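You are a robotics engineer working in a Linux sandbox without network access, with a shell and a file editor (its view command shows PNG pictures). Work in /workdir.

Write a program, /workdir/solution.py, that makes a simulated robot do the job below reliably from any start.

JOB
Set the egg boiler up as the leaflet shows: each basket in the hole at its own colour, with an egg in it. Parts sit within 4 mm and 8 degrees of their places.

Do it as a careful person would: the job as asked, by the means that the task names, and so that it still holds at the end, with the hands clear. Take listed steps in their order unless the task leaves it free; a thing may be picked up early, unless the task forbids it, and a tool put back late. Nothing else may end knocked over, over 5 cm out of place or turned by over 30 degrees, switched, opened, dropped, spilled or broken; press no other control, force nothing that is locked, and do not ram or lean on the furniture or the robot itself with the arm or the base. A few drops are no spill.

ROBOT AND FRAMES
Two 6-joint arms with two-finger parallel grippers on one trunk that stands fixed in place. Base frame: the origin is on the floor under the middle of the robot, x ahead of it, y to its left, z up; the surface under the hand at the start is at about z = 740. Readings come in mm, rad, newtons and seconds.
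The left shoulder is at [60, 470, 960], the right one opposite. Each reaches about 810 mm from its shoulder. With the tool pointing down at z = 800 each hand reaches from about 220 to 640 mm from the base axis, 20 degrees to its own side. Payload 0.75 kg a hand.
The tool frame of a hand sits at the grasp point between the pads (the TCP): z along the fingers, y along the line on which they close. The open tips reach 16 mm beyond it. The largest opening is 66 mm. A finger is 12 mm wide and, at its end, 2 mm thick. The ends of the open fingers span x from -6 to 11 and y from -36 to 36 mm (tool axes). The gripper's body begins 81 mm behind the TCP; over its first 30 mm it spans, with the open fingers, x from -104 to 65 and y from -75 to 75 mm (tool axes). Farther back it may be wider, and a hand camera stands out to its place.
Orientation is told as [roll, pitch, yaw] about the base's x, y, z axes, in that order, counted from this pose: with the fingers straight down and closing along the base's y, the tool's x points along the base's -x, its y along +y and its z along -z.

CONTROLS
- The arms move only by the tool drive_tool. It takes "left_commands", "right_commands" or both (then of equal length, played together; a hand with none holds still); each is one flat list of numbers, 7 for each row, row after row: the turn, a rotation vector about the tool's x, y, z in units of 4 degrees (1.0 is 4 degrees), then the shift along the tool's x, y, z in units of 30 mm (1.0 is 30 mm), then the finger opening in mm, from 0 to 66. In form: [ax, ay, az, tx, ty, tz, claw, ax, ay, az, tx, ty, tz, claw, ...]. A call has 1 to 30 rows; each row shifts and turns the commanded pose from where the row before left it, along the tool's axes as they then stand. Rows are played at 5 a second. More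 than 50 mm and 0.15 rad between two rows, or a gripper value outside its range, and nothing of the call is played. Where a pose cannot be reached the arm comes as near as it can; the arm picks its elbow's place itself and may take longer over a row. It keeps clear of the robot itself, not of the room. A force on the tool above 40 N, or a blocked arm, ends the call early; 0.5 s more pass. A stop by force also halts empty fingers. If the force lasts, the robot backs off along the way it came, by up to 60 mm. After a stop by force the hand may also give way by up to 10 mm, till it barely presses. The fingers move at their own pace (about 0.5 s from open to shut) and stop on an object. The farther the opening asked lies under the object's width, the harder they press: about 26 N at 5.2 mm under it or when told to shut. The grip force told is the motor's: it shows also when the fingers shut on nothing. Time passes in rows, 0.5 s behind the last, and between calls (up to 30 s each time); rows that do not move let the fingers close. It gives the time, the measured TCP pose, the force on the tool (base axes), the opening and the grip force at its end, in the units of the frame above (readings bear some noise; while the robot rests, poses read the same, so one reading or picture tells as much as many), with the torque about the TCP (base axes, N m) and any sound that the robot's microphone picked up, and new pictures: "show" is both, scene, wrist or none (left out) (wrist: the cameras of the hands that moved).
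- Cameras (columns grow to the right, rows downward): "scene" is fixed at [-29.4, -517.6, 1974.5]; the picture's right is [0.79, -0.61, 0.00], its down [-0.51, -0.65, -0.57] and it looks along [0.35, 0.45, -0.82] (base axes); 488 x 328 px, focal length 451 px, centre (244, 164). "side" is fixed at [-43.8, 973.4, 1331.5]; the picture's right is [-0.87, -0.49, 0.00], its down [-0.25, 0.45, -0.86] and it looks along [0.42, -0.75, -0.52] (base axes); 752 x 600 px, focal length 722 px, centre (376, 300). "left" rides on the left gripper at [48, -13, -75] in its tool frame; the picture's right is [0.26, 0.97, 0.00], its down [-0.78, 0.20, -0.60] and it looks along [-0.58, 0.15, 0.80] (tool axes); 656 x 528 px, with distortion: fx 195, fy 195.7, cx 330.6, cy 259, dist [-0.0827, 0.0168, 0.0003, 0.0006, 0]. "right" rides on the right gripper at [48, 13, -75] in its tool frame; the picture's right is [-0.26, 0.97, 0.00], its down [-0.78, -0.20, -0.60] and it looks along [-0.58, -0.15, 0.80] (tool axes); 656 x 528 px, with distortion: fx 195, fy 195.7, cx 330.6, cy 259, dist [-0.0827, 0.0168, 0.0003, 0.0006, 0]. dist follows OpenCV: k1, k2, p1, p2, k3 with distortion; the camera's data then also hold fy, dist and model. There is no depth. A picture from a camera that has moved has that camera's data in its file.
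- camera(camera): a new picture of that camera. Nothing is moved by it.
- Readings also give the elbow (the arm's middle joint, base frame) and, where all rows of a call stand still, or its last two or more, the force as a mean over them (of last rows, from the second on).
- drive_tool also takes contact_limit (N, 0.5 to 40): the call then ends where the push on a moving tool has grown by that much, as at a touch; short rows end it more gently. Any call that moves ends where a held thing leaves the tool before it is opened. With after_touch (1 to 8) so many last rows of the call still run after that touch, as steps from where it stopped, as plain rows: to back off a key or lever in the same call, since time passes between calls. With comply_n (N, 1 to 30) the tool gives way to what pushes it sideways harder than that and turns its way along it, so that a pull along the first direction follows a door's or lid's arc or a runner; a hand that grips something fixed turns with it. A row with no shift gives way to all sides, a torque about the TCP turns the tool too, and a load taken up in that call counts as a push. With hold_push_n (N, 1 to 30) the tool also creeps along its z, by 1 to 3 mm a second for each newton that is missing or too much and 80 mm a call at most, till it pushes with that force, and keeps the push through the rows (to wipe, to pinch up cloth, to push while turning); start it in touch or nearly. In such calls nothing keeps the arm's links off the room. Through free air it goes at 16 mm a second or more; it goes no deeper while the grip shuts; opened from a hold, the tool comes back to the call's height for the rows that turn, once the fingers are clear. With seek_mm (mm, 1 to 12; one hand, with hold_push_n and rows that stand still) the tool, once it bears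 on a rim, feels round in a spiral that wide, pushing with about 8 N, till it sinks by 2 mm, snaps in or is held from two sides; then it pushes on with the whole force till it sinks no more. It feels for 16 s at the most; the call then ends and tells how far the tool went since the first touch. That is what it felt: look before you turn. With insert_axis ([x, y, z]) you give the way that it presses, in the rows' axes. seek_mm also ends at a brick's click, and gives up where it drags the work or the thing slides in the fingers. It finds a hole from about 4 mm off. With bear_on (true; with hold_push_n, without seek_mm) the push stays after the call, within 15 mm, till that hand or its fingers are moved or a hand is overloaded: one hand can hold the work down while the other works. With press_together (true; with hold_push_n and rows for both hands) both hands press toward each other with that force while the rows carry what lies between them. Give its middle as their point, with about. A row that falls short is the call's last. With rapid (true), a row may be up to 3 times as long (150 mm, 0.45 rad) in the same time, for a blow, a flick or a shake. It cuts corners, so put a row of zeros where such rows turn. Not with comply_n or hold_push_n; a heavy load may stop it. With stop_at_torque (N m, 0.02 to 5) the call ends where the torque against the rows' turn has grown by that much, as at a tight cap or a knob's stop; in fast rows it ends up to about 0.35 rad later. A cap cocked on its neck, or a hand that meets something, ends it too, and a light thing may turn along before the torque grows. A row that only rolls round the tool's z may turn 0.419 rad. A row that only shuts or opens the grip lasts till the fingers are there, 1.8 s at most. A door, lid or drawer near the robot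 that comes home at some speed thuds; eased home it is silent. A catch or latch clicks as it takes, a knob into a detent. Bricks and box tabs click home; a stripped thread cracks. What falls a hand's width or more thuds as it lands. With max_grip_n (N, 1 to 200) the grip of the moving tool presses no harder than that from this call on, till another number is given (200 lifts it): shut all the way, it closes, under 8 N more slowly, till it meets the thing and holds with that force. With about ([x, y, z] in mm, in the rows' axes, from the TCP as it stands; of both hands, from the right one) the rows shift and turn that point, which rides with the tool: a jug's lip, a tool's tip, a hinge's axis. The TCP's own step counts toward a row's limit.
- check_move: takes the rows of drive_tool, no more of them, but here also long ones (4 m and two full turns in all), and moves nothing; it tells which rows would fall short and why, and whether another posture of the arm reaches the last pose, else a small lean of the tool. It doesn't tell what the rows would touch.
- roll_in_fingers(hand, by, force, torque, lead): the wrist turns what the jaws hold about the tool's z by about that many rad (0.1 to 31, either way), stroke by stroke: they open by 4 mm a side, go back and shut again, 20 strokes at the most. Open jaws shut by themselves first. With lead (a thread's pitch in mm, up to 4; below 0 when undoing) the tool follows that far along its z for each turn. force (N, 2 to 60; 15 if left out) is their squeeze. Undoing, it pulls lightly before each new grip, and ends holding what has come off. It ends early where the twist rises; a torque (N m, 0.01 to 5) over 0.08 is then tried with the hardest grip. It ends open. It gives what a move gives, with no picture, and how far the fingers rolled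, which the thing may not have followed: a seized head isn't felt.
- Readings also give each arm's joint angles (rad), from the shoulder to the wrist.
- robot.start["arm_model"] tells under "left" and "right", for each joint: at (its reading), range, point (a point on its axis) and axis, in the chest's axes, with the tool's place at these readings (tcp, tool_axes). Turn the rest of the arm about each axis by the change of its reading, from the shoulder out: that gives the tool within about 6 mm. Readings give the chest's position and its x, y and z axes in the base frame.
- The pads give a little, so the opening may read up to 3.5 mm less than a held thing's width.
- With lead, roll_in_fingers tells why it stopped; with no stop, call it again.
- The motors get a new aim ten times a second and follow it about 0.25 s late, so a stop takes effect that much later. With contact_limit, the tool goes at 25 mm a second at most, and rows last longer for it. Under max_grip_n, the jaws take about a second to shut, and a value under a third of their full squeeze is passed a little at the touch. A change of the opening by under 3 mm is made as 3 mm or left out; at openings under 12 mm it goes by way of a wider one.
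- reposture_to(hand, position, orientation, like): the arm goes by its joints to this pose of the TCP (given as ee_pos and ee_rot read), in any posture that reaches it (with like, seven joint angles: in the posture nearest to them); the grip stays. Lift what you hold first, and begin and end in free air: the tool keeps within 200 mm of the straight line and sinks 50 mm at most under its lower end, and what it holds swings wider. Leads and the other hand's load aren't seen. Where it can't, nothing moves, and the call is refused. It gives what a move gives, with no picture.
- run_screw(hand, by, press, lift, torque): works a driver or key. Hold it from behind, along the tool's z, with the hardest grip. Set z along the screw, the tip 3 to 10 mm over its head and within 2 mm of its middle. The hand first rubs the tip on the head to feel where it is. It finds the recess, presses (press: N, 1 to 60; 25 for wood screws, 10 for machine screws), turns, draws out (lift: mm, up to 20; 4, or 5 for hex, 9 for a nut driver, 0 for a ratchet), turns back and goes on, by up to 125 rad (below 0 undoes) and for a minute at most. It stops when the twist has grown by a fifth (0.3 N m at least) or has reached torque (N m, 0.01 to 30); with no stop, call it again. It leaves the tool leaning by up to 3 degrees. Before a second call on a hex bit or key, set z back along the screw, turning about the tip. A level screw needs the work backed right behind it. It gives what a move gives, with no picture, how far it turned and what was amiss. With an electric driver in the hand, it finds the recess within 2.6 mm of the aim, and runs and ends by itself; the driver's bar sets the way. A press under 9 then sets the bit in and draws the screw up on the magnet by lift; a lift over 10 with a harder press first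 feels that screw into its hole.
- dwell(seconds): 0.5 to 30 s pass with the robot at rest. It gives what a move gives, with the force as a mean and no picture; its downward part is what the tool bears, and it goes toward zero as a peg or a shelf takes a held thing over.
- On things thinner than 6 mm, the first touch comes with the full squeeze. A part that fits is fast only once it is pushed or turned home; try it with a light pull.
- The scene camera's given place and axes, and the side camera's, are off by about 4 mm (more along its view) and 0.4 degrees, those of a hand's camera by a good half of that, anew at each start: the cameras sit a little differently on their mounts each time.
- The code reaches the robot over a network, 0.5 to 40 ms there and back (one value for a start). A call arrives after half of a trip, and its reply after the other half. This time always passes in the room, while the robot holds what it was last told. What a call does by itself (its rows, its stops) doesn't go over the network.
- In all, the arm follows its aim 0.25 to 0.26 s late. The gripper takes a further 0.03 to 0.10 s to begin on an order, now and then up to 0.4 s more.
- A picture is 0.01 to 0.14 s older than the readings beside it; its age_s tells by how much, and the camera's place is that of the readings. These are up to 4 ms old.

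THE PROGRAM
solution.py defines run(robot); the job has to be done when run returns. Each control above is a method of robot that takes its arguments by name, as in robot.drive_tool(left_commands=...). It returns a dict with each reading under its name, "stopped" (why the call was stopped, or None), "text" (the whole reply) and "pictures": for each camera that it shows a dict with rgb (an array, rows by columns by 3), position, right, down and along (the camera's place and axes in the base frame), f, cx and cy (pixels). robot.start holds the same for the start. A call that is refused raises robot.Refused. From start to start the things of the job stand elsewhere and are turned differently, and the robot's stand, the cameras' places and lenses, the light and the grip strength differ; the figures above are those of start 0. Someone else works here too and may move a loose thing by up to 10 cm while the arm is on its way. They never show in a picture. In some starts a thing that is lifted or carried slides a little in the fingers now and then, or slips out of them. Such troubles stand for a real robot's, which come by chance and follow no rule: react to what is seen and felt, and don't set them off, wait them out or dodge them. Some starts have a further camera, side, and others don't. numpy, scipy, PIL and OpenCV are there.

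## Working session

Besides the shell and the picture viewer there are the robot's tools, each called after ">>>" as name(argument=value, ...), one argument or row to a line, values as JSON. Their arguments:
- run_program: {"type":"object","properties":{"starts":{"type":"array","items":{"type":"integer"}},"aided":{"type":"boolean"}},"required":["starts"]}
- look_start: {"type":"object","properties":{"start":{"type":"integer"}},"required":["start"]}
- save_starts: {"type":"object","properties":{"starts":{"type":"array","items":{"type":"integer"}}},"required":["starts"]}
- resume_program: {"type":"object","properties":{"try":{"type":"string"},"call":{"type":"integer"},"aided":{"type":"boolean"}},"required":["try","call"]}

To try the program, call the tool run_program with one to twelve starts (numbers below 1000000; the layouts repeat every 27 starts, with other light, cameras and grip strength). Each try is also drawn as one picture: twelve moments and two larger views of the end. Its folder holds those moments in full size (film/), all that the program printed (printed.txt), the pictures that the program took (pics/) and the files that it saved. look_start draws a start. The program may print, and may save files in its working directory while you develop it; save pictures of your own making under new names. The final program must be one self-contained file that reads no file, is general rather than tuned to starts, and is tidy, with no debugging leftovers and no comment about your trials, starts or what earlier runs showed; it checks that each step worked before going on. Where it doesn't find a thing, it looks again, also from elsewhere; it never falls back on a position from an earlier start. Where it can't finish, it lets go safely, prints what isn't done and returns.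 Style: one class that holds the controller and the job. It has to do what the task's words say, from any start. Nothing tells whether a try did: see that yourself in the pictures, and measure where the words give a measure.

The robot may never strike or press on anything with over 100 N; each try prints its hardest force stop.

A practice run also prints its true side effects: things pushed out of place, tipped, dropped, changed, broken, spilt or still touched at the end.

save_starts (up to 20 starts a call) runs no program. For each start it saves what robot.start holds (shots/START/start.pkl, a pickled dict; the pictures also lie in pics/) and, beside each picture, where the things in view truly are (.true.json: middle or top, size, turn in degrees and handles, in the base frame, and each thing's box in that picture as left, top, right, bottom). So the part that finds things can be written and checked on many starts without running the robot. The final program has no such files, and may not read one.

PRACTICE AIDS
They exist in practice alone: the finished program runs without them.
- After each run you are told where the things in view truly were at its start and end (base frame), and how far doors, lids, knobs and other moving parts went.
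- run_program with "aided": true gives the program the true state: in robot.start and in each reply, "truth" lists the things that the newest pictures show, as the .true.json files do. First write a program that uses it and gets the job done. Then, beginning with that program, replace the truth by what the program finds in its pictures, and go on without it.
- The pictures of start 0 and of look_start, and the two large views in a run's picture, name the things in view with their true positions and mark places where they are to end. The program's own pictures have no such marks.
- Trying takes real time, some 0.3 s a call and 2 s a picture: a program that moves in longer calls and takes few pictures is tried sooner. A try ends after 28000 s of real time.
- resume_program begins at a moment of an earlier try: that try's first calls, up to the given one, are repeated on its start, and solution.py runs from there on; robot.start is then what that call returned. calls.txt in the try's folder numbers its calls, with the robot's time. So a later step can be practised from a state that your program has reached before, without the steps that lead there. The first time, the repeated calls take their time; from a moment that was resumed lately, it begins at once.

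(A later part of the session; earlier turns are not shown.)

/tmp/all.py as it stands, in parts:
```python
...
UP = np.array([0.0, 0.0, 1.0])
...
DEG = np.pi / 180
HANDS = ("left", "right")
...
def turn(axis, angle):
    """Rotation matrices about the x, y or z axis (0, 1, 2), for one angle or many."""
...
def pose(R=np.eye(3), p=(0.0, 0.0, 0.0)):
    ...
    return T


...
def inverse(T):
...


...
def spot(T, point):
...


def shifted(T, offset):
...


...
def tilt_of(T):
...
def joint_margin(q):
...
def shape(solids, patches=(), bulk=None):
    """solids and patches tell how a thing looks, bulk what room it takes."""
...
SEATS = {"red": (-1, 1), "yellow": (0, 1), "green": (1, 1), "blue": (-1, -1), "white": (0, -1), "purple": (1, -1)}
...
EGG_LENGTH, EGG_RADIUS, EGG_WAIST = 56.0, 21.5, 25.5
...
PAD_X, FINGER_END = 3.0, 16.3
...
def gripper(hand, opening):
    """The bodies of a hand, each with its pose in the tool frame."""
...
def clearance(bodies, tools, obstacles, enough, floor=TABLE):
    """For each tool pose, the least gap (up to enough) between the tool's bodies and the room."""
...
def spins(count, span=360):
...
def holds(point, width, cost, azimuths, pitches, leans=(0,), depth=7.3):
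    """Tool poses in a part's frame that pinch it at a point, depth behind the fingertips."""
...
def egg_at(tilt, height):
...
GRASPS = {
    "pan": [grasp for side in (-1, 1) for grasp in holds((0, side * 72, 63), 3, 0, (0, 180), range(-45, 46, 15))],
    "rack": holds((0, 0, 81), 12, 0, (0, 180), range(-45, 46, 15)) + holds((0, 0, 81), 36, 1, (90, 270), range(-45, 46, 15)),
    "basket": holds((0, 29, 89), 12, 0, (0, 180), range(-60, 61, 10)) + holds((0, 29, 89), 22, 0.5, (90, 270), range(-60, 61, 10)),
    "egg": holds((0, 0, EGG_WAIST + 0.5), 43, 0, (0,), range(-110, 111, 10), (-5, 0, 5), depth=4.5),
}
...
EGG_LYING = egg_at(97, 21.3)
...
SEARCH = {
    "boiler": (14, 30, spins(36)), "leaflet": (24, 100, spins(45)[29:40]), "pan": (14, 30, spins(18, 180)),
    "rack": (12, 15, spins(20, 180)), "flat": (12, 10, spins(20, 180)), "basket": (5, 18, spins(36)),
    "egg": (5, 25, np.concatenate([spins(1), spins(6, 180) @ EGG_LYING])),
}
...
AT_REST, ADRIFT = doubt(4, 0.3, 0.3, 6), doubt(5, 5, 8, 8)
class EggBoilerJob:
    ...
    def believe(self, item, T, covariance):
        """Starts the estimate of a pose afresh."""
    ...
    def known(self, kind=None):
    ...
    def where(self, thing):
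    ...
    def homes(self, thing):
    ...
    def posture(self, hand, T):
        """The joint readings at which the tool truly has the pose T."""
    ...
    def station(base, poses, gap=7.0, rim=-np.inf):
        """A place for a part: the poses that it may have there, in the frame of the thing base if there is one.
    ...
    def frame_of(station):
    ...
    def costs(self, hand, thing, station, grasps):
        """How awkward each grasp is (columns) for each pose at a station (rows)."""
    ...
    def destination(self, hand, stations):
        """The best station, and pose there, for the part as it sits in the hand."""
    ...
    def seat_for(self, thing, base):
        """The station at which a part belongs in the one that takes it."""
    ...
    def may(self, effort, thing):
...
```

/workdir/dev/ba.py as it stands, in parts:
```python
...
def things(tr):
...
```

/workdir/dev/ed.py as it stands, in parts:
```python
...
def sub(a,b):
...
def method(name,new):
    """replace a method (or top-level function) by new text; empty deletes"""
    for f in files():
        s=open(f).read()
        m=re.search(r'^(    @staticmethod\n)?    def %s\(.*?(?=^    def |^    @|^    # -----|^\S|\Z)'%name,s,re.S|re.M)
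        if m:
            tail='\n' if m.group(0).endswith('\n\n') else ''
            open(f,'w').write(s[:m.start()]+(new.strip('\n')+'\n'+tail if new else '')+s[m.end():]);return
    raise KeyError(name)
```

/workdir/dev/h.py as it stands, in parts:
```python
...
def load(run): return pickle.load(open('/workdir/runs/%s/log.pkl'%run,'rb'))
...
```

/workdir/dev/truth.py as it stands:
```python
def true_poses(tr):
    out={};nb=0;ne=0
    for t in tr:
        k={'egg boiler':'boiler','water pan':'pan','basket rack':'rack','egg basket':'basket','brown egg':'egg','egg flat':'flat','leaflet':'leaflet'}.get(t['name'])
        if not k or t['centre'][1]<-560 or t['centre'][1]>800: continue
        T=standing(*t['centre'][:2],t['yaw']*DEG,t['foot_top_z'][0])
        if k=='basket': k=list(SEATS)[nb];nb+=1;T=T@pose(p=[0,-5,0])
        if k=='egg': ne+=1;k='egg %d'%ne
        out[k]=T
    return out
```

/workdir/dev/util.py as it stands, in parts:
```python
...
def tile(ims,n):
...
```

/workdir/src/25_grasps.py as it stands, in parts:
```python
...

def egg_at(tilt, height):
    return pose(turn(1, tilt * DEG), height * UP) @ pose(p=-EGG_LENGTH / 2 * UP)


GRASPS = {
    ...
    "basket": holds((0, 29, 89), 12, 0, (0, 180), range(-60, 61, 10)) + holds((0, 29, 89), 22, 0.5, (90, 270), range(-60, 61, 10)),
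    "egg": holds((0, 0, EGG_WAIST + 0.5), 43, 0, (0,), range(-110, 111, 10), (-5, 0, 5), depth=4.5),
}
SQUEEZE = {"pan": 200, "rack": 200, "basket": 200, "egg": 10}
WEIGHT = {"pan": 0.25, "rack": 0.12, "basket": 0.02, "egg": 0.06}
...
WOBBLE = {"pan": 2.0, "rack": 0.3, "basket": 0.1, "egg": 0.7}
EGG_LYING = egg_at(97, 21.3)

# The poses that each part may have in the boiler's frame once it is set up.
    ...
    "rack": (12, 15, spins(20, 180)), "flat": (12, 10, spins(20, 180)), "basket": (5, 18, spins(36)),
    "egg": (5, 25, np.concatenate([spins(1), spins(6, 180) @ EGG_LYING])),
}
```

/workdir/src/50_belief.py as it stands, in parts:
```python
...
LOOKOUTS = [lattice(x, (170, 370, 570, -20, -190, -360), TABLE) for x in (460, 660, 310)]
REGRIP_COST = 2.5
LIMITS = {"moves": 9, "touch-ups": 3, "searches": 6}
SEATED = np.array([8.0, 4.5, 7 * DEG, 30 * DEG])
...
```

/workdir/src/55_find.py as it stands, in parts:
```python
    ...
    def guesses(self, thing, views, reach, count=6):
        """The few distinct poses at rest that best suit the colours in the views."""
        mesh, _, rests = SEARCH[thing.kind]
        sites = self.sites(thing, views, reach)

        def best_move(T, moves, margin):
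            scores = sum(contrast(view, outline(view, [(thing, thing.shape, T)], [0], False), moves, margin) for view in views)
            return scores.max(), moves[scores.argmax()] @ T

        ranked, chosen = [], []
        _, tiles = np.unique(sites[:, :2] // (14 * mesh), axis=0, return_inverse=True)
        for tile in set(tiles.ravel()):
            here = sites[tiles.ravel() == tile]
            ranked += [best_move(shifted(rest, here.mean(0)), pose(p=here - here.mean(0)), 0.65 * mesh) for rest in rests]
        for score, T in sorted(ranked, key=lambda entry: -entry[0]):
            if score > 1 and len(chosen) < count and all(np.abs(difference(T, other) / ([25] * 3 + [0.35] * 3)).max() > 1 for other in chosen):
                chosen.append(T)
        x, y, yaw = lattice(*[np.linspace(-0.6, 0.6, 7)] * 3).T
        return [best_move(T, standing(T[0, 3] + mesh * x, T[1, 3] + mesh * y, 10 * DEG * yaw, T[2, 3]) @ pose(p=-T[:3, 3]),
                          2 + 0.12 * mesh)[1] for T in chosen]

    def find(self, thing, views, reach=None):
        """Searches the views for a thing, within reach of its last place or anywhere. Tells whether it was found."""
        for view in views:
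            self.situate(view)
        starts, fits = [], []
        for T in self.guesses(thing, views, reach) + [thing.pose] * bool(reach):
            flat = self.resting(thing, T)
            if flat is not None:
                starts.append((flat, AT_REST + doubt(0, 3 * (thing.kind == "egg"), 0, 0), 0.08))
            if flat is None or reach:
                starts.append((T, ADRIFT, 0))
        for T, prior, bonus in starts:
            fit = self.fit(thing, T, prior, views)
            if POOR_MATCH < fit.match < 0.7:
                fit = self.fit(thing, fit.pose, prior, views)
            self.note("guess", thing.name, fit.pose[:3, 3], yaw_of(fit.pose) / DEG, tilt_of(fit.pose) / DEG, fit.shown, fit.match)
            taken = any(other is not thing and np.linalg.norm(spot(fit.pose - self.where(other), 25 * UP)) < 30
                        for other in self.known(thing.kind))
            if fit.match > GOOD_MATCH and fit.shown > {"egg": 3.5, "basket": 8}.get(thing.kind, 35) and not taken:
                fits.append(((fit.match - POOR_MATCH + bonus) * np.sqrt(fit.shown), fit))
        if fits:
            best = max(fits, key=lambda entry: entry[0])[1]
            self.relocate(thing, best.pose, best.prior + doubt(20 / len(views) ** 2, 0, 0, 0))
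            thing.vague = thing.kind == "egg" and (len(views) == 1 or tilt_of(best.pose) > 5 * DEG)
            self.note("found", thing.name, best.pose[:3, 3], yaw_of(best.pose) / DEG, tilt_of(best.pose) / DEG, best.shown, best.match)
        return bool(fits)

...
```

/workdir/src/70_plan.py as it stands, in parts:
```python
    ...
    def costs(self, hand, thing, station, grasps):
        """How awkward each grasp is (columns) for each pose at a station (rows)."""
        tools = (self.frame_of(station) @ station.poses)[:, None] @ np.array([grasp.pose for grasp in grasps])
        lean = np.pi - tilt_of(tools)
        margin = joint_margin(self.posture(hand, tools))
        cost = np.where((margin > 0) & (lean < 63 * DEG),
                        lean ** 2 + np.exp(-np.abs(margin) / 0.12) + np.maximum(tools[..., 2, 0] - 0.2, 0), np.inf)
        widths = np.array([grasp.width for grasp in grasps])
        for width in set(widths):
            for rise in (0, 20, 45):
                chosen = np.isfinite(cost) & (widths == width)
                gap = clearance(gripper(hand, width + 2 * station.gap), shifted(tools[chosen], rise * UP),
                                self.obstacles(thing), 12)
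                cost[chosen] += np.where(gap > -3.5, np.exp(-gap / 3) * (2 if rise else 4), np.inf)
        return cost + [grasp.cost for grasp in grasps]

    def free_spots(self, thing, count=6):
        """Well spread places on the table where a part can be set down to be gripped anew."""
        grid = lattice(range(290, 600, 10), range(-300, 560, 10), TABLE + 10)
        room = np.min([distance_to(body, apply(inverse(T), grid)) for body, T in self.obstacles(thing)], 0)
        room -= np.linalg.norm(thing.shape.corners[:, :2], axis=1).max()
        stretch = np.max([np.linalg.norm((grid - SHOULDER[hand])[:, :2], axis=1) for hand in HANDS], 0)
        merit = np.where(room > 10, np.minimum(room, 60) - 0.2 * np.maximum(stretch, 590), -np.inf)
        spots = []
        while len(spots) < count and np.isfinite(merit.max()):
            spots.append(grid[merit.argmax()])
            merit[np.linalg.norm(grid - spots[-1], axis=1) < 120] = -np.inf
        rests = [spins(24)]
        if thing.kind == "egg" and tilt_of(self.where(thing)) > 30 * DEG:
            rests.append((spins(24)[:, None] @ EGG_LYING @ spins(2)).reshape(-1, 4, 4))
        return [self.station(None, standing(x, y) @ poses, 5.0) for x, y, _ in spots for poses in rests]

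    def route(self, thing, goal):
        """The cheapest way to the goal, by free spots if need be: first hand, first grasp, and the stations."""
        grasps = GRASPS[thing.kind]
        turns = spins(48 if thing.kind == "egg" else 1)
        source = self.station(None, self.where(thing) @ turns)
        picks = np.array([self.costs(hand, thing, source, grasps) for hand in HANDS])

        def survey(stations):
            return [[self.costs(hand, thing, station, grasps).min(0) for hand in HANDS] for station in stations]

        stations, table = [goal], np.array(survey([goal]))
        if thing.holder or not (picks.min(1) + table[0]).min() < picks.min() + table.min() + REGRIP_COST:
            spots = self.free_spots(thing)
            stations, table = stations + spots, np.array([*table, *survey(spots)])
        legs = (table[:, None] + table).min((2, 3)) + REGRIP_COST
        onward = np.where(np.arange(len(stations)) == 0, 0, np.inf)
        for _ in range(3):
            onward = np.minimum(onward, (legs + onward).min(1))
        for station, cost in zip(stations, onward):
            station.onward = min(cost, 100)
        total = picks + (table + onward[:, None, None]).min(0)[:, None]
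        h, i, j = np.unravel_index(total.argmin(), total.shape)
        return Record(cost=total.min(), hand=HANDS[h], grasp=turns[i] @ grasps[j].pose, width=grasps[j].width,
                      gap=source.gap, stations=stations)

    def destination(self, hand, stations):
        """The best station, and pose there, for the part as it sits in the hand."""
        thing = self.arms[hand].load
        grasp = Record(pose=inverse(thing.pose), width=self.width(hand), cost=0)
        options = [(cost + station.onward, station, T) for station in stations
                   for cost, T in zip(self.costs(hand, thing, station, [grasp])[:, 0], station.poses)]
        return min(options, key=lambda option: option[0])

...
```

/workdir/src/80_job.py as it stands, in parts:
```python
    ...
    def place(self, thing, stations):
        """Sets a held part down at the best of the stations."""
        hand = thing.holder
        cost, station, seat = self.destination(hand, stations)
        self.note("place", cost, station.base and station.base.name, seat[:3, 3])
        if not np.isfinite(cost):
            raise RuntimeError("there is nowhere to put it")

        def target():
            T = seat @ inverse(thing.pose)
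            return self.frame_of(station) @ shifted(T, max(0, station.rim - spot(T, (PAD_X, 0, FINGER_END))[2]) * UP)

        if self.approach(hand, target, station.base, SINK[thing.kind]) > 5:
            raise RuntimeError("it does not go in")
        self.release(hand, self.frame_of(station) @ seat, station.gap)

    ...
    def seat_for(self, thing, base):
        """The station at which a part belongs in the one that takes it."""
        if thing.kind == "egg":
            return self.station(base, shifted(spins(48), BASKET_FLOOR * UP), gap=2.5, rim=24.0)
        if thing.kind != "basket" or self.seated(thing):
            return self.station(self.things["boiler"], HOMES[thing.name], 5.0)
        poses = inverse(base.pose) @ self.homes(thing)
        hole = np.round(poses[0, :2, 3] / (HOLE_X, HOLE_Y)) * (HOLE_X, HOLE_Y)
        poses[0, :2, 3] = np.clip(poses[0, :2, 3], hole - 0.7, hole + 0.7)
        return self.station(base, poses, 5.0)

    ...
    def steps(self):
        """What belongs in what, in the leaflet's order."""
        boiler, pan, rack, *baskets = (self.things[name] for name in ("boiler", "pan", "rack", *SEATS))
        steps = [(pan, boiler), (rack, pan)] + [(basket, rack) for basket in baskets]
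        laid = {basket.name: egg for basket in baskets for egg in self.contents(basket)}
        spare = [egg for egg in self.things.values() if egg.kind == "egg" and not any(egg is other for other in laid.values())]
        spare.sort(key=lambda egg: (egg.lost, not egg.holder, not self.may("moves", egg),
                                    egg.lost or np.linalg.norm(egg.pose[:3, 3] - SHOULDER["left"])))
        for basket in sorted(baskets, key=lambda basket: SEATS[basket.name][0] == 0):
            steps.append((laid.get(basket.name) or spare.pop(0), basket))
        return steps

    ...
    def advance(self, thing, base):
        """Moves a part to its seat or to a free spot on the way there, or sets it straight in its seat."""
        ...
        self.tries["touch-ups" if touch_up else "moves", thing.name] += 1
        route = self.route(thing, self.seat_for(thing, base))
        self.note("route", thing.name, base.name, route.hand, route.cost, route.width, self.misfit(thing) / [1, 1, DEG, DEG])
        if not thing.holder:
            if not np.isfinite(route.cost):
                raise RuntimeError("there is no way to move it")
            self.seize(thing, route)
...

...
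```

View /workdir/v/a.png

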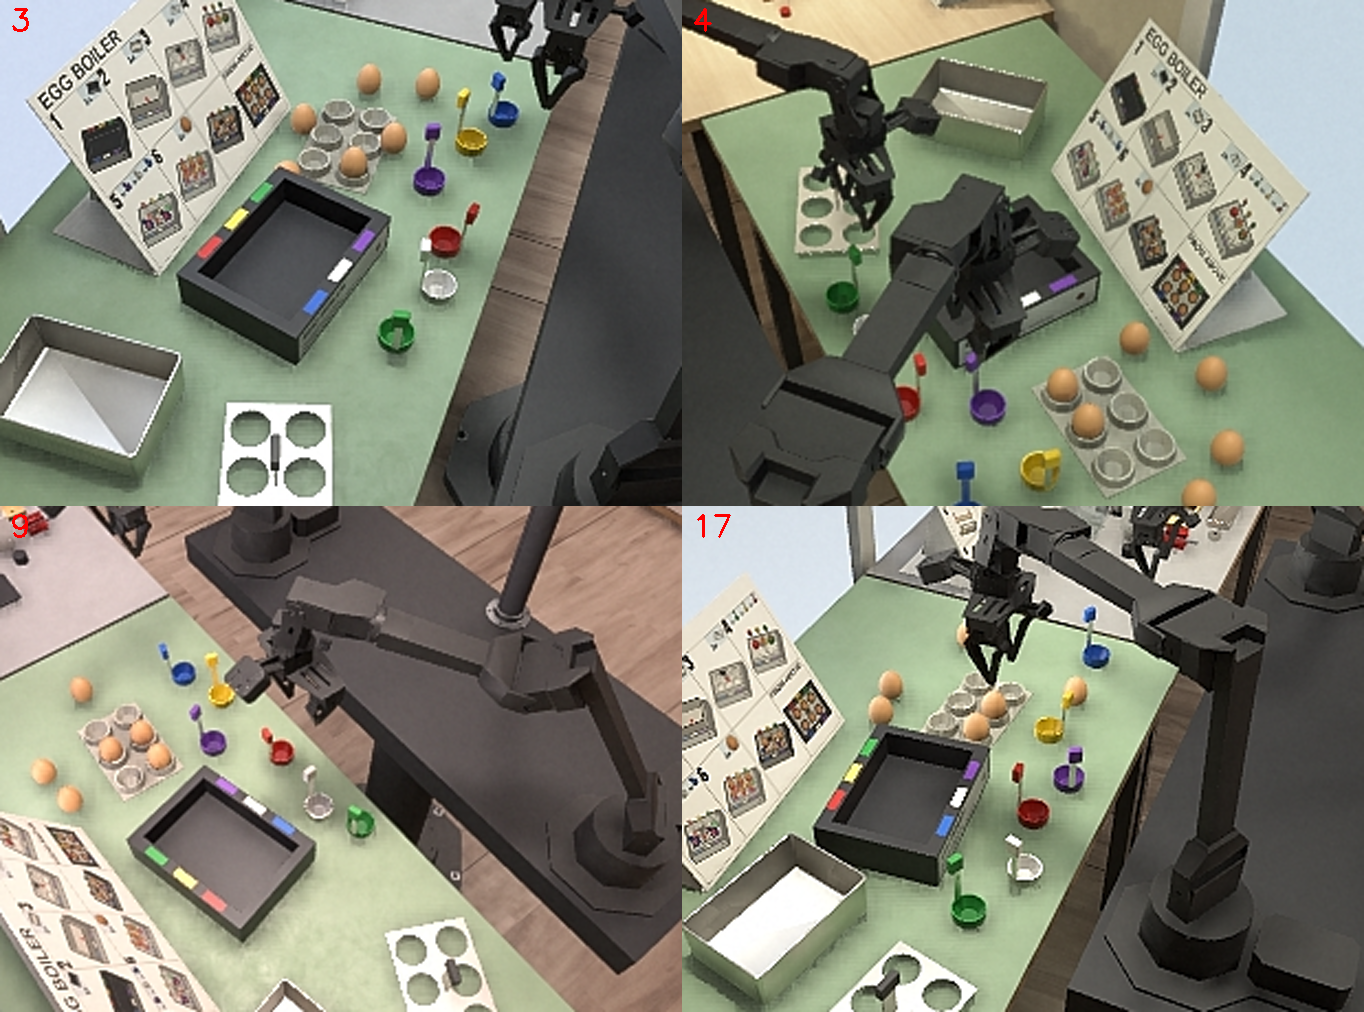

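```bash
cd /workdir && export OMP_NUM_THREADS=1 OPENBLAS_NUM_THREADS=1 && cd dev && cat > lay.py <<'E'
from h import *
from d1 import truth_of
class Job(EggBoilerJob):
    def note(s,*a): pass
def layout(k,built=True):
    st=pickle.load(open('/workdir/shots/%d/start.pkl'%k,'rb'));j=Job(Record(start=st))
    trs=[json.load(open(f))['things'] for f in glob.glob('/workdir/shots/%d/pics/*.true.json'%k)]
    tr=max(trs,key=lambda t:len(true_poses(t)))
    for n,T in true_poses(tr).items(): j.believe(j.things[n],T,AT_REST)
    for t2 in trs:
        for n,T in true_poses(t2).items():
            if n in('flat','leaflet') and j.things[n].lost: j.believe(j.things[n],T,AT_REST)
    if built:
        for n in ['pan','rack',*SEATS]: t=j.things[n];t.pose=j.homes(t)[0]
    j.tr=tr
    return j
E
cat > feas4.py <<'E'
from lay import *
k=int(sys.argv[1]);j=layout(k);e=j.things['egg 1']
leans=(-10,-5,0,5,10);P=list(range(-50,51,5))
for lift in (0,5,10,15,20,25,30):
    G=holds((0,0,EGG_WAIST+.5+lift),43,0,(0,),P,leans,depth=4.5);out=[]
    for g in G: g.cost=0
    for n in ('green','purple'):
        b=j.things[n];S=j.seat_for(e,b);c=np.array([j.costs(h,e,S,G) for h in HANDS]);h,a,g=np.unravel_index(c.argmin(),c.shape);T=b.pose@S.poses[a]@G[g].pose
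        gaps={t.name:clearance(gripper(HANDS[h],48),T[None],[(x,t.pose) for x in t.shape.bulk],12)[0] for t in j.known() if t is not e}
        out.append('%s %.1f %s p%d l%d %s m%.2f'%(n[:3],c.min(),HANDS[h][0],P[g//len(leans)],leans[g%len(leans)],' '.join('%s:%.1f'%(a[:3],b) for a,b in gaps.items() if b<3),joint_margin(j.posture(HANDS[h],T))))
    print(k,lift,*out,sep=' | ',flush=True)
E
python3 feas4.py 4 > /tmp/f1.txt & python3 feas4.py 9 > /tmp/f2.txt; wait; cat /tmp/f1.txt /tmp/f2.txt; python3 - <<'E'
import sys;sys.path.insert(0,'/workdir/dev')
from lay import *
for k in (3,17):
    j=layout(k)
    for t in j.tr:
        if t['name'] in('brown egg','egg boiler','egg flat'): print(k,{a:b for a,b in t.items() if a not in('box',)})
E
```

```text
4 | 0 | gre 16.6 l p15 l-5 pan:-3.3 rac:-0.9 yel:-2.5 gre:-1.7 m0.07 | pur 8.8 l p-30 l0 rac:-1.3 gre:-0.3 pur:2.7 m0.01
4 | 5 | gre 12.1 l p15 l-5 pan:-0.9 rac:1.1 yel:-2.5 gre:-1.3 m0.07 | pur 7.0 l p-30 l0 rac:-0.6 gre:2.2 m0.01
4 | 10 | gre 10.7 l p-20 l0 pan:-0.6 rac:1.8 yel:-2.2 gre:1.0 m0.12 | pur 6.5 l p-30 l-5 rac:0.1 gre:0.8 m0.03
4 | 15 | gre 6.8 l p25 l0 pan:-0.0 yel:0.5 m0.01 | pur 3.8 l p-30 l0 rac:2.2 m0.01
4 | 20 | gre 5.0 l p-30 l0 pan:1.4 yel:0.5 m0.10 | pur 4.1 l p-35 l-5 rac:2.7 m0.15
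4 | 25 | gre 3.5 l p-20 l-5 gre:3.0 m0.03 | pur 3.3 l p30 l5  m0.01
4 | 30 | gre 2.0 l p-20 l0  m0.07 | pur 2.6 l p-30 l5  m0.02
9 | 0 | gre 11.9 l p-30 l-5 rac:1.7 yel:-2.0 gre:0.6 pur:2.7 whi:0.9 m0.05 | pur 14.3 r p-15 l-5 pan:-3.2 pur:1.2 whi:-1.1 m0.01
9 | 5 | gre 8.7 l p30 l0 rac:-1.3 pur:-0.2 whi:-0.4 m0.05 | pur 8.3 r p-15 l-5 pan:-1.0 whi:-0.7 m0.00
9 | 10 | gre 7.5 r p-30 l-10 pan:-0.9 rac:-0.0 pur:-0.4 m0.02 | pur 7.0 r p-20 l-5 pan:0.4 whi:-0.9 m0.15
9 | 15 | gre 4.5 l p30 l0 rac:1.2 m0.06 | pur 4.3 r p-15 l5 pan:0.5 whi:0.7 m0.06
9 | 20 | gre 4.2 l p30 l0 rac:1.6 yel:2.9 m0.07 | pur 2.8 r p-20 l0 pan:1.7 whi:2.2 m0.18
9 | 25 | gre 2.7 r p-35 l-5 pan:2.8 m0.13 | pur 1.7 r p-20 l10  m0.21
9 | 30 | gre 1.9 r p-35 l-5  m0.14 | pur 1.0 r p-20 l10  m0.24
3 {'name': 'egg boiler', 'centre': [532.0, 233.0, 774.0], 'size': [250.0, 192.0, 68.0], 'yaw': -100.0, 'tilt': 0, 'foot_top_z': [740.0, 808.0]}
3 {'name': 'brown egg', 'centre': [515.0, 7.0, 772.0], 'size': [43.0, 43.0, 56.0], 'yaw': -86.0, 'tilt': 0, 'foot_top_z': [744.0, 799.0]}
3 {'name': 'brown egg', 'centre': [477.0, -77.0, 768.0], 'size': [43.0, 43.0, 56.0], 'yaw': 90.0, 'tilt': 0, 'foot_top_z': [740.0, 796.0]}
3 {'name': 'brown egg', 'centre': [468.0, -234.0, 768.0], 'size': [43.0, 43.0, 56.0], 'yaw': 165.0, 'tilt': 0, 'foot_top_z': [740.0, 796.0]}
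3 {'name': 'brown egg', 'centre': [605.0, 68.0, 763.0], 'size': [43.0, 43.0, 56.0], 'yaw': -149.0, 'tilt': 63, 'foot_top_z': [724.0, 803.0]}
3 {'name': 'brown egg', 'centre': [630.0, -62.0, 768.0], 'size': [43.0, 43.0, 56.0], 'yaw': 83.0, 'tilt': 2, 'foot_top_z': [739.0, 797.0]}
3 {'name': 'brown egg', 'centre': [566.0, -205.0, 768.0], 'size': [43.0, 43.0, 56.0], 'yaw': -174.0, 'tilt': 0, 'foot_top_z': [740.0, 796.0]}
3 {'name': 'egg flat', 'centre': [553.0, -56.0, 749.0], 'size': [196.0, 128.0, 19.0], 'yaw': -86.0, 'tilt': 0, 'foot_top_z': [740.0, 759.0]}
17 {'name': 'egg boiler', 'centre': [536.0, 342.0, 774.0], 'size': [250.0, 192.0, 68.0], 'yaw': -84.0, 'tilt': 0, 'foot_top_z': [740.0, 808.0]}
17 {'name': 'brown egg', 'centre': [512.0, 132.0, 772.0], 'size': [43.0, 43.0, 56.0], 'yaw': -93.0, 'tilt': 0, 'foot_top_z': [744.0, 799.0]}
17 {'name': 'brown egg', 'centre': [509.0, 66.0, 772.0], 'size': [43.0, 43.0, 56.0], 'yaw': -93.0, 'tilt': 0, 'foot_top_z': [744.0, 799.0]}
17 {'name': 'brown egg', 'centre': [396.0, -36.0, 768.0], 'size': [43.0, 43.0, 56.0], 'yaw': 113.0, 'tilt': 0, 'foot_top_z': [740.0, 796.0]}
17 {'name': 'brown egg', 'centre': [682.0, 157.0, 768.0], 'size': [43.0, 43.0, 56.0], 'yaw': 171.0, 'tilt': 0, 'foot_top_z': [740.0, 796.0]}
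17 {'name': 'brown egg', 'centre': [701.0, 85.0, 768.0], 'size': [43.0, 43.0, 56.0], 'yaw': 86.0, 'tilt': 0, 'foot_top_z': [740.0, 796.0]}
17 {'name': 'brown egg', 'centre': [642.0, -115.0, 768.0], 'size': [43.0, 43.0, 56.0], 'yaw': 56.0, 'tilt': 0, 'foot_top_z': [740.0, 796.0]}
17 {'name': 'egg flat', 'centre': [542.0, 65.0, 749.0], 'size': [196.0, 128.0, 19.0], 'yaw': -93.0, 'tilt': 0, 'foot_top_z': [740.0, 759.0]}
```

```bash
cd /workdir && ls runs | tr '\n' ' '; grep -h "found egg" runs/008_start30/notes.txt runs/010_start57/notes.txt | cut -c1-150 | head -20; cat dev/show.py; cat dev/d1.py | head -30
```

```text
003_start18 004_start0 005_start0 005_start21 005_start4 006_start0 006_start14 006_start21 007_start0 007_start21 008_start30 008_start31 008_start32 008_start33 008_start35 008_start36 008_start38 008_start42 008_start43 008_start45 008_start49 008_start50 009_start14 009_start21 009_start30 009_start45 010_start41 010_start48 010_start54 010_start55 010_start57 010_start72 011_start56 011_start59 011_start60 011_start61 011_start62 011_start64 011_start65 011_start66 011_start67 011_start69 011_start70 011_start71 [19 45] found egg 1 [ 468.9 -232.1  740.1] -0.46 0.01 86.94 0.77
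[19 45] found egg 2 [477.5 -74.4 739. ] -5.88 0.02 83.65 0.76
[19 45] found egg 3 [630.4 -59.1 740.3] 5.62 0.01 63.43 0.80
[19 45] found egg 4 [ 566.3 -202.6  739.7] 6.01 0.00 63.14 0.79
[19 45] found egg 5 [515.6   9.6 743.2] -6.08 0.01 50.86 0.82
[19 45] found egg 6 [605.2  45.  765.9] 87.28 94.34 44.07 0.77
[26 90] found egg 6 [608.5  44.1 751.6] 97.11 67.89 82.92 0.73
[19 46] found egg 1 [ 469.6 -240.2  740.4] -6.64 0.01 95.44 0.82
[19 46] found egg 2 [478.8 -82.4 740.3] -3.45 0.01 71.25 0.83
[19 46] found egg 3 [ 567.6 -211.3  740.2] 5.71 0.00 65.56 0.83
[19 46] found egg 4 [632.9 -67.6 740.3] 6.27 0.01 66.87 0.80
[19 46] found egg 5 [517.8   2.4 744.1] 6.42 0.02 57.09 0.83
[19 46] found egg 6 [613.3  37.1 758.1] 100.40 78.47 56.33 0.79
from h import *
# show.py run calls [scale] [crop]
first,L=load(sys.argv[1]);ims=[];sc=float(sys.argv[3]) if len(sys.argv)>3 else 1
crop=list(map(int,sys.argv[4].split(','))) if len(sys.argv)>4 else [0,0,656,460]
for k in sys.argv[2].split(','):
    e=L[abs(int(k))-1];c=list(e['reply']['pictures'])[0];im=pic(e['reply'],c)['rgb']
    im=np.pad(im,((0,300),(0,300),(0,0)));im=cv2.resize((255*(im/255.)**.75).astype(np.uint8),None,fx=sc,fy=sc,interpolation=cv2.INTER_CUBIC)
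    if 'edges' in e and int(k)>0:
        for u,q in zip(*e['edges']): cv2.circle(im,tuple(int(x) for x in (u+.5)*sc),1 if sc>1.2 else 0,(0,255,255) if q>.5 else (255,0,255),-1)
    x0,y0,x1,y1=[int(v*sc) for v in crop];im=im[y0:y1,x0:x1].copy();cv2.putText(im,k,(3,14),0,.5,(255,255,0),1);ims.append(im)
save('show',tile(ims,min(len(ims),max(1,1700//ims[0].shape[1]))))
from h import *
def truth_of(k):
    trs=[json.load(open(f))['things'] for f in glob.glob('/workdir/shots/%d/pics/*.true.json'%k)];seen={}
    for t in trs:
        for x in t: seen[(x['name'],*x['centre'])]=x
    return list(seen.values())
NM={'boiler':'egg boiler','pan':'water pan','rack':'basket rack','basket':'egg basket','egg':'brown egg','flat':'egg flat','leaflet':'leaflet'}
def err(job,t,tr):
    if not any(x['name']==NM[t.kind] for x in tr): return 0,0
    c=spot(t.pose,(0,5*(t.kind=='basket'),28*(t.kind=='egg')));x=min([x for x in tr if x['name']==NM[t.kind]],key=lambda x:np.linalg.norm(x['centre'][:2]-c[:2]))
    per=180 if t.kind in('pan','rack','flat') else 360
    a=abs((yaw_of(t.pose)/DEG-x['yaw']+per/2)%per-per/2) if t.kind!='egg' else abs(tilt_of(t.pose)/DEG-x['tilt'])
    return np.linalg.norm(x['centre'][:2]-c[:2]),a
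class Job(EggBoilerJob):
    def note(s,*a):
        if V or a[0] in ('poor',): super().note(*a)
if __name__=='__main__':
  V=len(sys.argv)>2
  for k in eval(sys.argv[1]):
    job=Job(Record(start=pickle.load(open('/workdir/shots/%d/start.pkl'%k,'rb'))));tr=truth_of(k);out=[];ims=[]
    for c in ('scene','side','left','right'):
        t0=time.time();v=job.absorb(c,job.robot.start['pictures'][c],list(job.things.values()))
        bad=['%s(%d,%d)'%(t.name,*e) for t in job.known() if (e:=err(job,t,tr))[0]>(25 if c=='scene' else 16) or e[1]>10]
        out.append('%s %.0fs n%d %s'%(c,time.time()-t0,len(job.known()),' '.join(bad)));ims.append(cv2.resize(draw(v,2),(840,640)))
    print(k,' | '.join(out),'MISSING',[t.name for t in job.things.values() if t.lost],flush=True)
    if V: save('d1',tile(ims,2))
```

```bash
cd /workdir/dev && export OMP_NUM_THREADS=1 OPENBLAS_NUM_THREADS=1 && grep -n "" ../runs/008_start30/notes.txt | grep -v guess | tail -12 | cut -c1-220; python3 show.py 008_start30 22,24,26 1 40,0,600,460; python3 - <<'E'
import sys;sys.path.insert(0,'/workdir/dev')
from lay import *
for run in ('008_start30','009_start30','010_start57'):
    f,L=load(run);last=None
    for i,e in enumerate(L):
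        for t in e.get('reply',{}).get('truth',[]):
            if t['name']=='brown egg' and abs(t['centre'][0]-605)<25 and abs(t['centre'][1]-68)<25:
                s=(tuple(t['centre']),t['tilt'],t['yaw'])
                if s!=last: print(run,i,s)
                last=s
    for e in L[::-1]:
        if 'belief' in e and 'egg 6' in e['belief']: print(e['belief']['egg 6'][:3]);break
E
```

```text
23:[19 45] found egg 6 [605.2  45.  765.9] 87.28 94.34 44.07 0.77
24:[19 45] found flat [552.6 -53.6 739.6] 93.98 0.23 473.48 0.75
25:[19 45] found white [321.9 182.5 740.3] -75.33 0.42 268.61 0.74
26:[22 82] look left boil:72/0.73 leaf:69/0.60 egg1:19/0.47 egg2:43/0.65 egg3:8/0.76 egg5:45/0.73 flat:133/0.71
27:[24 85] poor pan 12.00 0.41
28:[24 85] look left boil:90/0.79 leaf:73/0.62 pan:12/0.41 egg3:33/0.72 egg5:18/0.73 flat:122/0.68
29:[26 90] poor egg 1 20.21 0.45
30:[26 90] poor egg 4 9.15 0.33
31:[26 90] look left boil:57/0.78 leaf:41/0.77 yell:49/0.68 blue:13/0.63 purp:65/0.68 egg1:20/0.45 egg2:32/0.72 egg3:38/0.71 egg4:9/0.33 egg5:34/0.75 flat:227/0.63
32:[26 90] found egg 6 [608.5  44.1 751.6] 97.11 67.89 82.92 0.73
33:[26 90] inspect egg 6 [(65, np.float64(0.41)), (64, np.float64(0.41)), (125, np.float64(0.35)), (113, np.float64(0.28)), (112, np.float64(0.29)), (110, np.float64(0.28)), (40, np.float64(0.21)), (65, np.float64(0.41))
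34:[27 90] look scene boil:93/0.72 leaf:83/0.66 pan:26/0.75 rack:55/0.65 red:23/0.85 yell:27/0.81 gree:22/0.85 blue:29/0.84 purp:23/0.83 egg1:10/0.84 egg2:9/0.84 egg3:9/0.83 egg4:10/0.83 egg5:9/0.84 egg6:10/0.79 flat:88/
008_start30 0 ((605.0, 68.0, 763.0), 63, -149.0)
[[  0.14  -0.99  -0.07 608.22]
 [  0.44  -0.     0.9   44.82]
 [ -0.89  -0.16   0.44 749.93]]
009_start30 0 ((605.0, 68.0, 763.0), 63, -149.0)
009_start30 946 ((606.0, 67.0, 763.0), 63, -149.0)
009_start30 948 ((605.0, 67.0, 763.0), 63, -150.0)
009_start30 949 ((604.0, 64.0, 772.0), 64, -150.0)
009_start30 950 ((605.0, 63.0, 786.0), 65, -151.0)
009_start30 951 ((607.0, 64.0, 857.0), 63, -149.0)
[[  0.98   0.2    0.03 487.38]
 [ -0.2    0.98   0.02 176.52]
 [ -0.02  -0.03   1.   769.51]]
010_start57 0 ((605.0, 68.0, 763.0), 63, -149.0)
010_start57 41 ((605.0, 68.0, 764.0), 63, -149.0)
010_start57 46 ((605.0, 68.0, 763.0), 63, -149.0)
010_start57 866 ((605.0, 68.0, 763.0), 64, -149.0)
[[ -0.01  -1.    -0.09 609.92]
 [  0.43  -0.09   0.9   36.92]
 [ -0.9   -0.03   0.43 751.5 ]]
```

View /workdir/v/show.png

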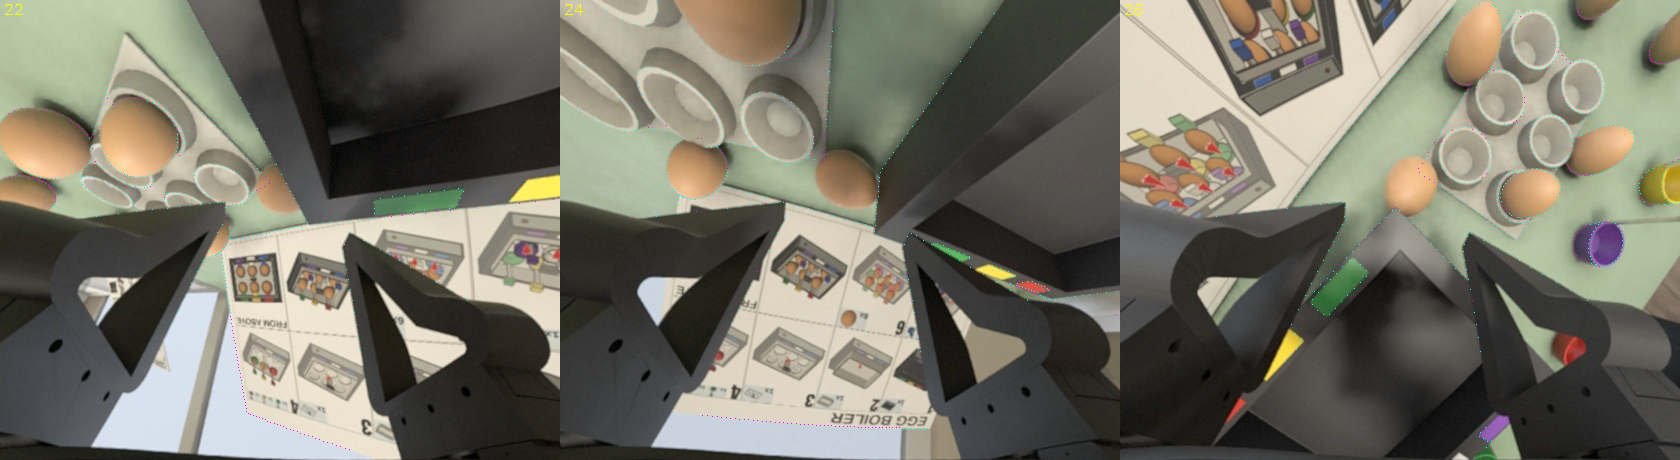

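```bash
cd /workdir/dev && export OMP_NUM_THREADS=1 OPENBLAS_NUM_THREADS=1 && cat >> lay.py <<'E'
def lean3(j):
    e=j.things['egg 4'];R=Rotation.from_matrix(np.array([[.14,-.99,-.07],[.44,0,.9],[-.89,-.16,.44]])).as_matrix()
    e.pose=pose(R,(605,68,763))@pose(p=-28*UP);return e
E
cat > feas5.py <<'E'
from lay import *
k=int(sys.argv[1])
for built in ((True,False) if k==3 else (True,)):
  j=layout(k,built);e=lean3(j) if k==3 else j.things['egg 5']
  for sh in ((0,) if k==3 else (0,-8,-16)):
   j.arms['left'].error[6:8]=np.array([.86,-.51])*sh
   for depth,up,leans in [(4.5,0,(-5,0,5)),(4.5,0,(-25,-15,15,25)),(-2,0,(-5,0,5)),(-7,0,(-5,0,5)),(-5,5,(-5,0,5))]:
    P=list(range(-130,131,5))
    G=holds((0,0,EGG_WAIST+.5+up),43,0,(0,),P,leans,depth=depth);out=[]
    for g in G: g.cost=0
    S=j.station(None,e.pose@spins(48));c=np.array([j.costs(h,e,S,G) for h in HANDS]);h,a,g=np.unravel_index(c.argmin(),c.shape);T=S.poses[a]@G[g].pose
    gaps={t.name:clearance(gripper(HANDS[h],57),T[None],[(x,t.pose) for x in t.shape.bulk],12,0)[0] for t in j.known() if t is not e}
    print(built,sh,depth,up,leans[-1],'%.1f'%c.min(),'n',np.isfinite(c).sum(),'' if not np.isfinite(c.min()) else '%s p%d l%d %s %s'%(HANDS[h][0],P[g//len(leans)],leans[g%len(leans)],' '.join('%s:%.1f'%(a[:3],b) for a,b in gaps.items() if b<5),j.posture(HANDS[h],T)),flush=True)
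E
python3 feas5.py 3 > /tmp/f1.txt & python3 feas5.py 17 > /tmp/f2.txt; wait; cat /tmp/f1.txt /tmp/f2.txt; python3 - <<'E'
import pickle
s=pickle.load(open('/workdir/shots/0/start.pkl','rb'))
for j in s['arm_model']['left']['joints'] if 'joints' in s['arm_model']['left'] else s['arm_model']['left'].items(): print(j)
E
```

```text
True 0 4.5 0 5 3.3 n 18 l p-65 l-5  [-0.74  1.17  0.66  0.44  0.92 -2.42]
True 0 4.5 0 25 1.7 n 29 l p-55 l-15  [-0.68  1.16  0.65  0.17  0.91 -2.47]
True 0 -2 0 5 1.5 n 40 l p-65 l-5  [-0.74  1.15  0.7   0.45  0.92 -2.43]
True 0 -7 0 5 1.3 n 53 l p-65 l-5  [-0.75  1.13  0.72  0.45  0.91 -2.43]
True 0 -5 5 5 1.6 n 44 l p-70 l-5  [-0.77  1.2   0.58  0.5   1.05 -2.45]
False 0 4.5 0 5 3.3 n 33 l p-65 l-5  [-0.74  1.17  0.66  0.44  0.92 -2.42]
False 0 4.5 0 25 1.6 n 50 l p-55 l-15  [-0.68  1.16  0.65  0.17  0.91 -2.47]
False 0 -2 0 5 1.5 n 51 l p65 l5  [-0.75  1.17  0.64  0.44  0.94  0.72]
False 0 -7 0 5 1.3 n 60 l p-65 l-5  [-0.75  1.13  0.72  0.45  0.91 -2.43]
False 0 -5 5 5 1.5 n 50 l p70 l5  [-0.79  1.12  0.79  0.68  0.87  0.55]
True 0 4.5 0 5 inf n 0 
True 0 4.5 0 25 inf n 0 
True 0 -2 0 5 8.4 n 4 l p-50 l5 egg:-1.5 [-0.55  1.2   0.73  0.06  0.34  0.04]
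True 0 -7 0 5 4.0 n 15 l p-60 l0 egg:2.6 fla:2.3 [-0.65  1.2   0.82  1.3   0.4  -1.51]
True 0 -5 5 5 2.4 n 23 l p-50 l5 egg:4.9 [-0.51  1.18  0.75 -0.31  0.36  0.5 ]
True -8 4.5 0 5 inf n 0 
True -8 4.5 0 25 inf n 0 
True -8 -2 0 5 inf n 0 
True -8 -7 0 5 11.1 n 2 l p-55 l5 egg:-2.5 [-0.59  1.2   0.78  0.63  0.26 -0.61]
True -8 -5 5 5 6.6 n 3 l p-55 l5 egg:-0.5 [-0.5   1.19  0.77 -0.55  0.25  0.73]
True -16 4.5 0 5 inf n 0 
True -16 4.5 0 25 inf n 0 
True -16 -2 0 5 inf n 0 
True -16 -7 0 5 inf n 0 
True -16 -5 5 5 inf n 0 
('at', [0.72606, 0.19303, 0.00017, 1.41965, 0.00244, 1.54619, 0.72309])
('range', [[-3.05433, 3.05433], [-1.81514, 1.22173], [0.0, 0.0], [0.03491, 3.10669], [-3.05433, 3.05433], [-1.8326, 2.19911], [-3.05433, 3.05433]])
('point', [[60.0, 470.0, -48.0], [60.0, 470.0, 0.0], [60.0, 470.0, 0.0], [146.7, 393.0, 283.0], [296.1, 260.3, 274.6], [370.9, 194.0, 270.4], [369.3, 195.0, 165.7]])
('axis', [[0.0, 0.0, -1.0], [0.664, 0.7478, 0.0], [0.0, 0.0, 0.0], [0.664, 0.7478, 0.0], [-0.7471, 0.6634, 0.0419], [0.6639, 0.7478, -0.0025], [0.0145, -0.0096, 0.9998]])
('slides', [False, False, False, False, False, False, False])
('tcp', [368.0, 195.9, 70.7])
('tool_axes', [[-0.9999, 0.0021, 0.0138], [0.0022, 1.0, 0.0096], [-0.0137, 0.0096, -0.9999]])
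```

```bash
cd /workdir && cp -r src old/src_v3b && cd dev && cat > /tmp/e.py <<'E'
import sys;sys.path.insert(0,'/workdir/dev')
from ed import *
sub('''def egg_at(tilt, height):
    return pose(turn(1, tilt * DEG), height * UP) @ pose(p=-EGG_LENGTH / 2 * UP)

''','''def egg_holds(rise, depth, cost, pitches):
    return holds((0, 0, EGG_WAIST + rise), 43, cost, (0,), pitches, (-5, 0, 5), depth)

''')
sub('''    "egg": holds((0, 0, EGG_WAIST + 0.5), 43, 0, (0,), range(-110, 111, 10), (-5, 0, 5), depth=4.5),
}
''','''    "egg": egg_holds(0.5, 4.5, 0, range(-110, 111, 10)),
}
# Further grasps for tight places, for the end of the reach and for parts that have fallen over.
MAKESHIFTS = {
    "basket": holds((0, 26, 89), 22, 1, (90, 270), range(-60, 61, 10), (-10, 0, 10), depth=5),
    "egg": (egg_holds(0.5, 4.5, 0, range(-105, 106, 10)) + egg_holds(5, 4.5, 0.4, range(-60, 61, 5))
            + egg_holds(5, -2, 2, range(-60, 61, 5)) + egg_holds(5, -7, 4, range(-60, 61, 5))),
}
''')
sub('''EGG_LYING = egg_at(97, 21.3)
''','''LYING = {"egg": pose(turn(1, 97 * DEG), 21.3 * UP) @ pose(p=-EGG_LENGTH / 2 * UP),
         "basket": pose(turn(0, -82.5 * DEG), 23.5 * UP) @ pose(p=-10 * UP)}
''')
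sub('''spins(6, 180) @ EGG_LYING''','''spins(6, 180) @ LYING["egg"]''')
sub('''        mesh, _, rests = SEARCH[thing.kind]
''','''        mesh, _, rests = SEARCH[thing.kind]
        if thing.kind == "basket" and self.tries["searches", thing.name]:
            rests = np.concatenate([rests, rests @ LYING["basket"]])
''')
sub('''thing.vague = thing.kind == "egg" and (len(views) == 1 or tilt_of(best.pose) > 5 * DEG)''',
    '''thing.vague = thing.kind == "egg" and len(views) == 1 or tilt_of(best.pose) > 5 * DEG''')
method('station','''
    @staticmethod
    def station(base, poses, gap=7.0, rims=(-np.inf,)):
        """A place for a part: the poses that it may have there, in the frame of the thing base if there is one.

        There the fingers open by gap on each side. Their tips stay above one of the rims, and the part slides down the rest.
        """
        return Record(base=base, poses=np.repeat(poses, len(rims), 0), rims=np.tile(rims, len(poses)), gap=gap, onward=0.0)
''')
sub('''        tools = (self.frame_of(station) @ station.poses)[:, None] @ np.array([grasp.pose for grasp in grasps])
        lean''','''        tools = station.poses[:, None] @ np.array([grasp.pose for grasp in grasps])
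        slides = headroom(tools, station.rims[:, None])
        tools = self.frame_of(station) @ shifted(tools, slides[..., None] * UP)
        lean''')
sub('''        return cost + [grasp.cost for grasp in grasps]''','''        return cost + SLIDE_COST * slides + [grasp.cost for grasp in grasps]''')
sub('''def egg_holds(''','''def headroom(tools, rim):
    """How far tools have to rise for their fingertips to be at the height rim or over it."""
    return np.maximum(rim - spot(tools, (PAD_X, 0, FINGER_END))[..., 2], 0)


def egg_holds(''')
sub('''REGRIP_COST = 2.5
''','''REGRIP_COST, SLIDE_COST, AWKWARD = 2.5, 0.3, 9.0
''')
sub('''        if thing.kind == "egg" and tilt_of(self.where(thing)) > 30 * DEG:
            rests.append((spins(24)[:, None] @ EGG_LYING @ spins(2)).reshape(-1, 4, 4))
''','''        if thing.kind in LYING and tilt_of(self.where(thing)) > 30 * DEG:
            rests.append((spins(24)[:, None] @ LYING[thing.kind] @ spins(2 if thing.kind == "egg" else 1)).reshape(-1, 4, 4))
''')
sub('''    def route(self, thing, goal):''','''    def route(self, thing, goal, grasps):''')
sub('''        grasps = GRASPS[thing.kind]
''','')
sub('''        """The best station, and pose there, for the part as it sits in the hand."""''','''        """For the part as it sits in the hand, the least cost and its station, pose and rim."""''')
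sub('''        options = [(cost + station.onward, station, T) for station in stations
                   for cost, T in zip(self.costs(hand, thing, station, [grasp])[:, 0], station.poses)]''',
'''        options = [(cost + station.onward, station, T, rim) for station in stations
                   for cost, T, rim in zip(self.costs(hand, thing, station, [grasp])[:, 0], station.poses, station.rims)]''')
sub('''        cost, station, seat = self.destination(hand, stations)
        self.note("place", cost, station.base and station.base.name, seat[:3, 3])''','''        cost, station, seat, rim = self.destination(hand, stations)
        self.note("place", cost, station.base and station.base.name, seat[:3, 3], "slide", headroom(seat @ inverse(thing.pose), rim))''')
sub('''shifted(T, max(0, station.rim - spot(T, (PAD_X, 0, FINGER_END))[2]) * UP)''','''shifted(T, headroom(T, rim) * UP)''')
sub('''gap=2.5, rim=24.0)''','''gap=2.5, rims=(24, 31, 36, 41, 46))''')
sub('''        route = self.route(thing, self.seat_for(thing, base))
''','''        seat = self.seat_for(thing, base)
        route = self.route(thing, seat, GRASPS[thing.kind])
        if route.cost > AWKWARD and thing.kind in MAKESHIFTS:
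            route = self.route(thing, seat, GRASPS[thing.kind] + MAKESHIFTS[thing.kind])
''')
sub('''                raise RuntimeError("there is no way to move it")''','''                self.tries["moves", thing.name] += 2
                thing.vague = True
                raise RuntimeError("there is no way to move it")''')
sub('''not egg.holder, not self.may("moves", egg),''','''not egg.holder, self.tries["moves", egg.name] // 3,''')
E
python3 /tmp/e.py && cat >> fake.py <<'E'
E
export OMP_NUM_THREADS=1 OPENBLAS_NUM_THREADS=1; python3 fake.py 4,17 route,place > /tmp/f1.txt & python3 fake.py 9,21 route,place > /tmp/f2.txt; wait; cat /tmp/f1.txt /tmp/f2.txt | awk '/route egg/{e=1} /clock/{e=0;print} e' | sed -E 's/\[[^]]*\]//g' | awk '{printf "%s", $0; if($1!="route") printf "\n"}'
```

```text
 route egg 1 red right 6.44 43  place 5.84 None  slide 0.00
 route egg 1 red left 2.98 43  place 2.64 red  slide 0.00
 route egg 2 green right 7.39 43  place 6.83 None  slide 0.00
 route egg 2 green left 3.97 43  place 3.51 green  slide 5.21
 route egg 4 blue right 8.28 43  place 7.60 None  slide 0.00
 route egg 4 blue left 4.64 43  place 4.04 blue  slide 5.21
 route egg 5 purple right 12.07 43  place 11.25 None  slide 0.00
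 route egg 5 purple left 8.75 43  place 8.29 purple  slide 14.90
 route egg 6 white right 6.32 43  place 5.93 None  slide 0.00
 route egg 3 white right 6.19 43  place 6.00 None  slide 0.00
 route egg 3 white left 3.32 43  place 2.72 white  slide 0.00
Not done: yellow is not in its place in rack.
Not done: egg 6 is not in its place in yellow.
4 clock 1049.3000000000018 pics 361 calls 679 cpu 43.45120549201965 16 tries 28
 route egg 1 red left 3.75 43  place 3.01 red  slide 0.00
 route egg 2 green left 3.95 43  place 2.91 green  slide 0.00
 route egg 3 blue left 3.39 43  place 3.01 blue  slide 0.00
 route egg 4 purple left 7.57 43  place 6.14 None  slide 0.00
 route egg 4 purple left 3.20 43  place 3.02 purple  slide 0.00
 route egg 5 yellow left 8.00 43  place 5.13 None  slide 0.00
 route egg 5 yellow left 1.53 43  place 1.34 yellow  slide 0.00
 route egg 6 white right 5.27 43  place 4.46 None  slide 0.00
 route egg 6 white left 1.51 43  place 1.32 white  slide 0.00
17 clock 670.6000000000021 pics 245 calls 446 cpu 30.749248504638672 16 tries 18
 route egg 1 red right 7.16 43  place 6.57 None  slide 0.00
 route egg 1 red left 3.91 43  place 3.64 red  slide 0.00
 route egg 2 green right 12.08 43  place 10.18 green  slide 15.17
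 route egg 5 blue right 7.06 43  place 6.40 None  slide 0.00
 route egg 5 blue left 3.74 43  place 3.47 blue  slide 0.00
 route egg 4 purple right 10.32 43  place 8.66 purple  slide 15.40
 route egg 6 yellow right 7.07 43  place 6.43 None  slide 0.00
 route egg 6 yellow left 3.50 43  place 3.05 yellow  slide 0.00
 route egg 3 white right 6.01 43  place 5.82 None  slide 0.00
 route egg 3 white left 3.05 43  place 2.72 white  slide 0.00
9 clock 894.9000000000004 pics 281 calls 527 cpu 33.21794843673706 16 tries 21
 route egg 1 red right 6.76 43  place 6.05 None  slide 0.00
 route egg 1 red left 3.26 43  place 3.08 red  slide 0.00
 route egg 4 green right 6.92 43  place 6.17 None  slide 0.00
 route egg 4 green left 3.37 43  place 3.08 green  slide 0.00
 route egg 2 blue right 6.74 43  place 6.04 None  slide 0.00
 route egg 2 blue left 3.25 43  place 3.07 blue  slide 0.00
 route egg 3 purple right 8.07 43  place 7.26 purple  slide 15.43
 route egg 5 yellow right 4.75 43  place 4.44 None  slide 0.00
 route egg 5 yellow left 1.65 43  place 1.46 yellow  slide 0.00
 route egg 6 white right 4.67 43  place 4.49 None  slide 0.00
 route egg 6 white left 1.70 43  place 1.52 white  slide 0.00
21 clock 822.8000000000026 pics 257 calls 486 cpu 24.27371644973755 16 tries 19
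```

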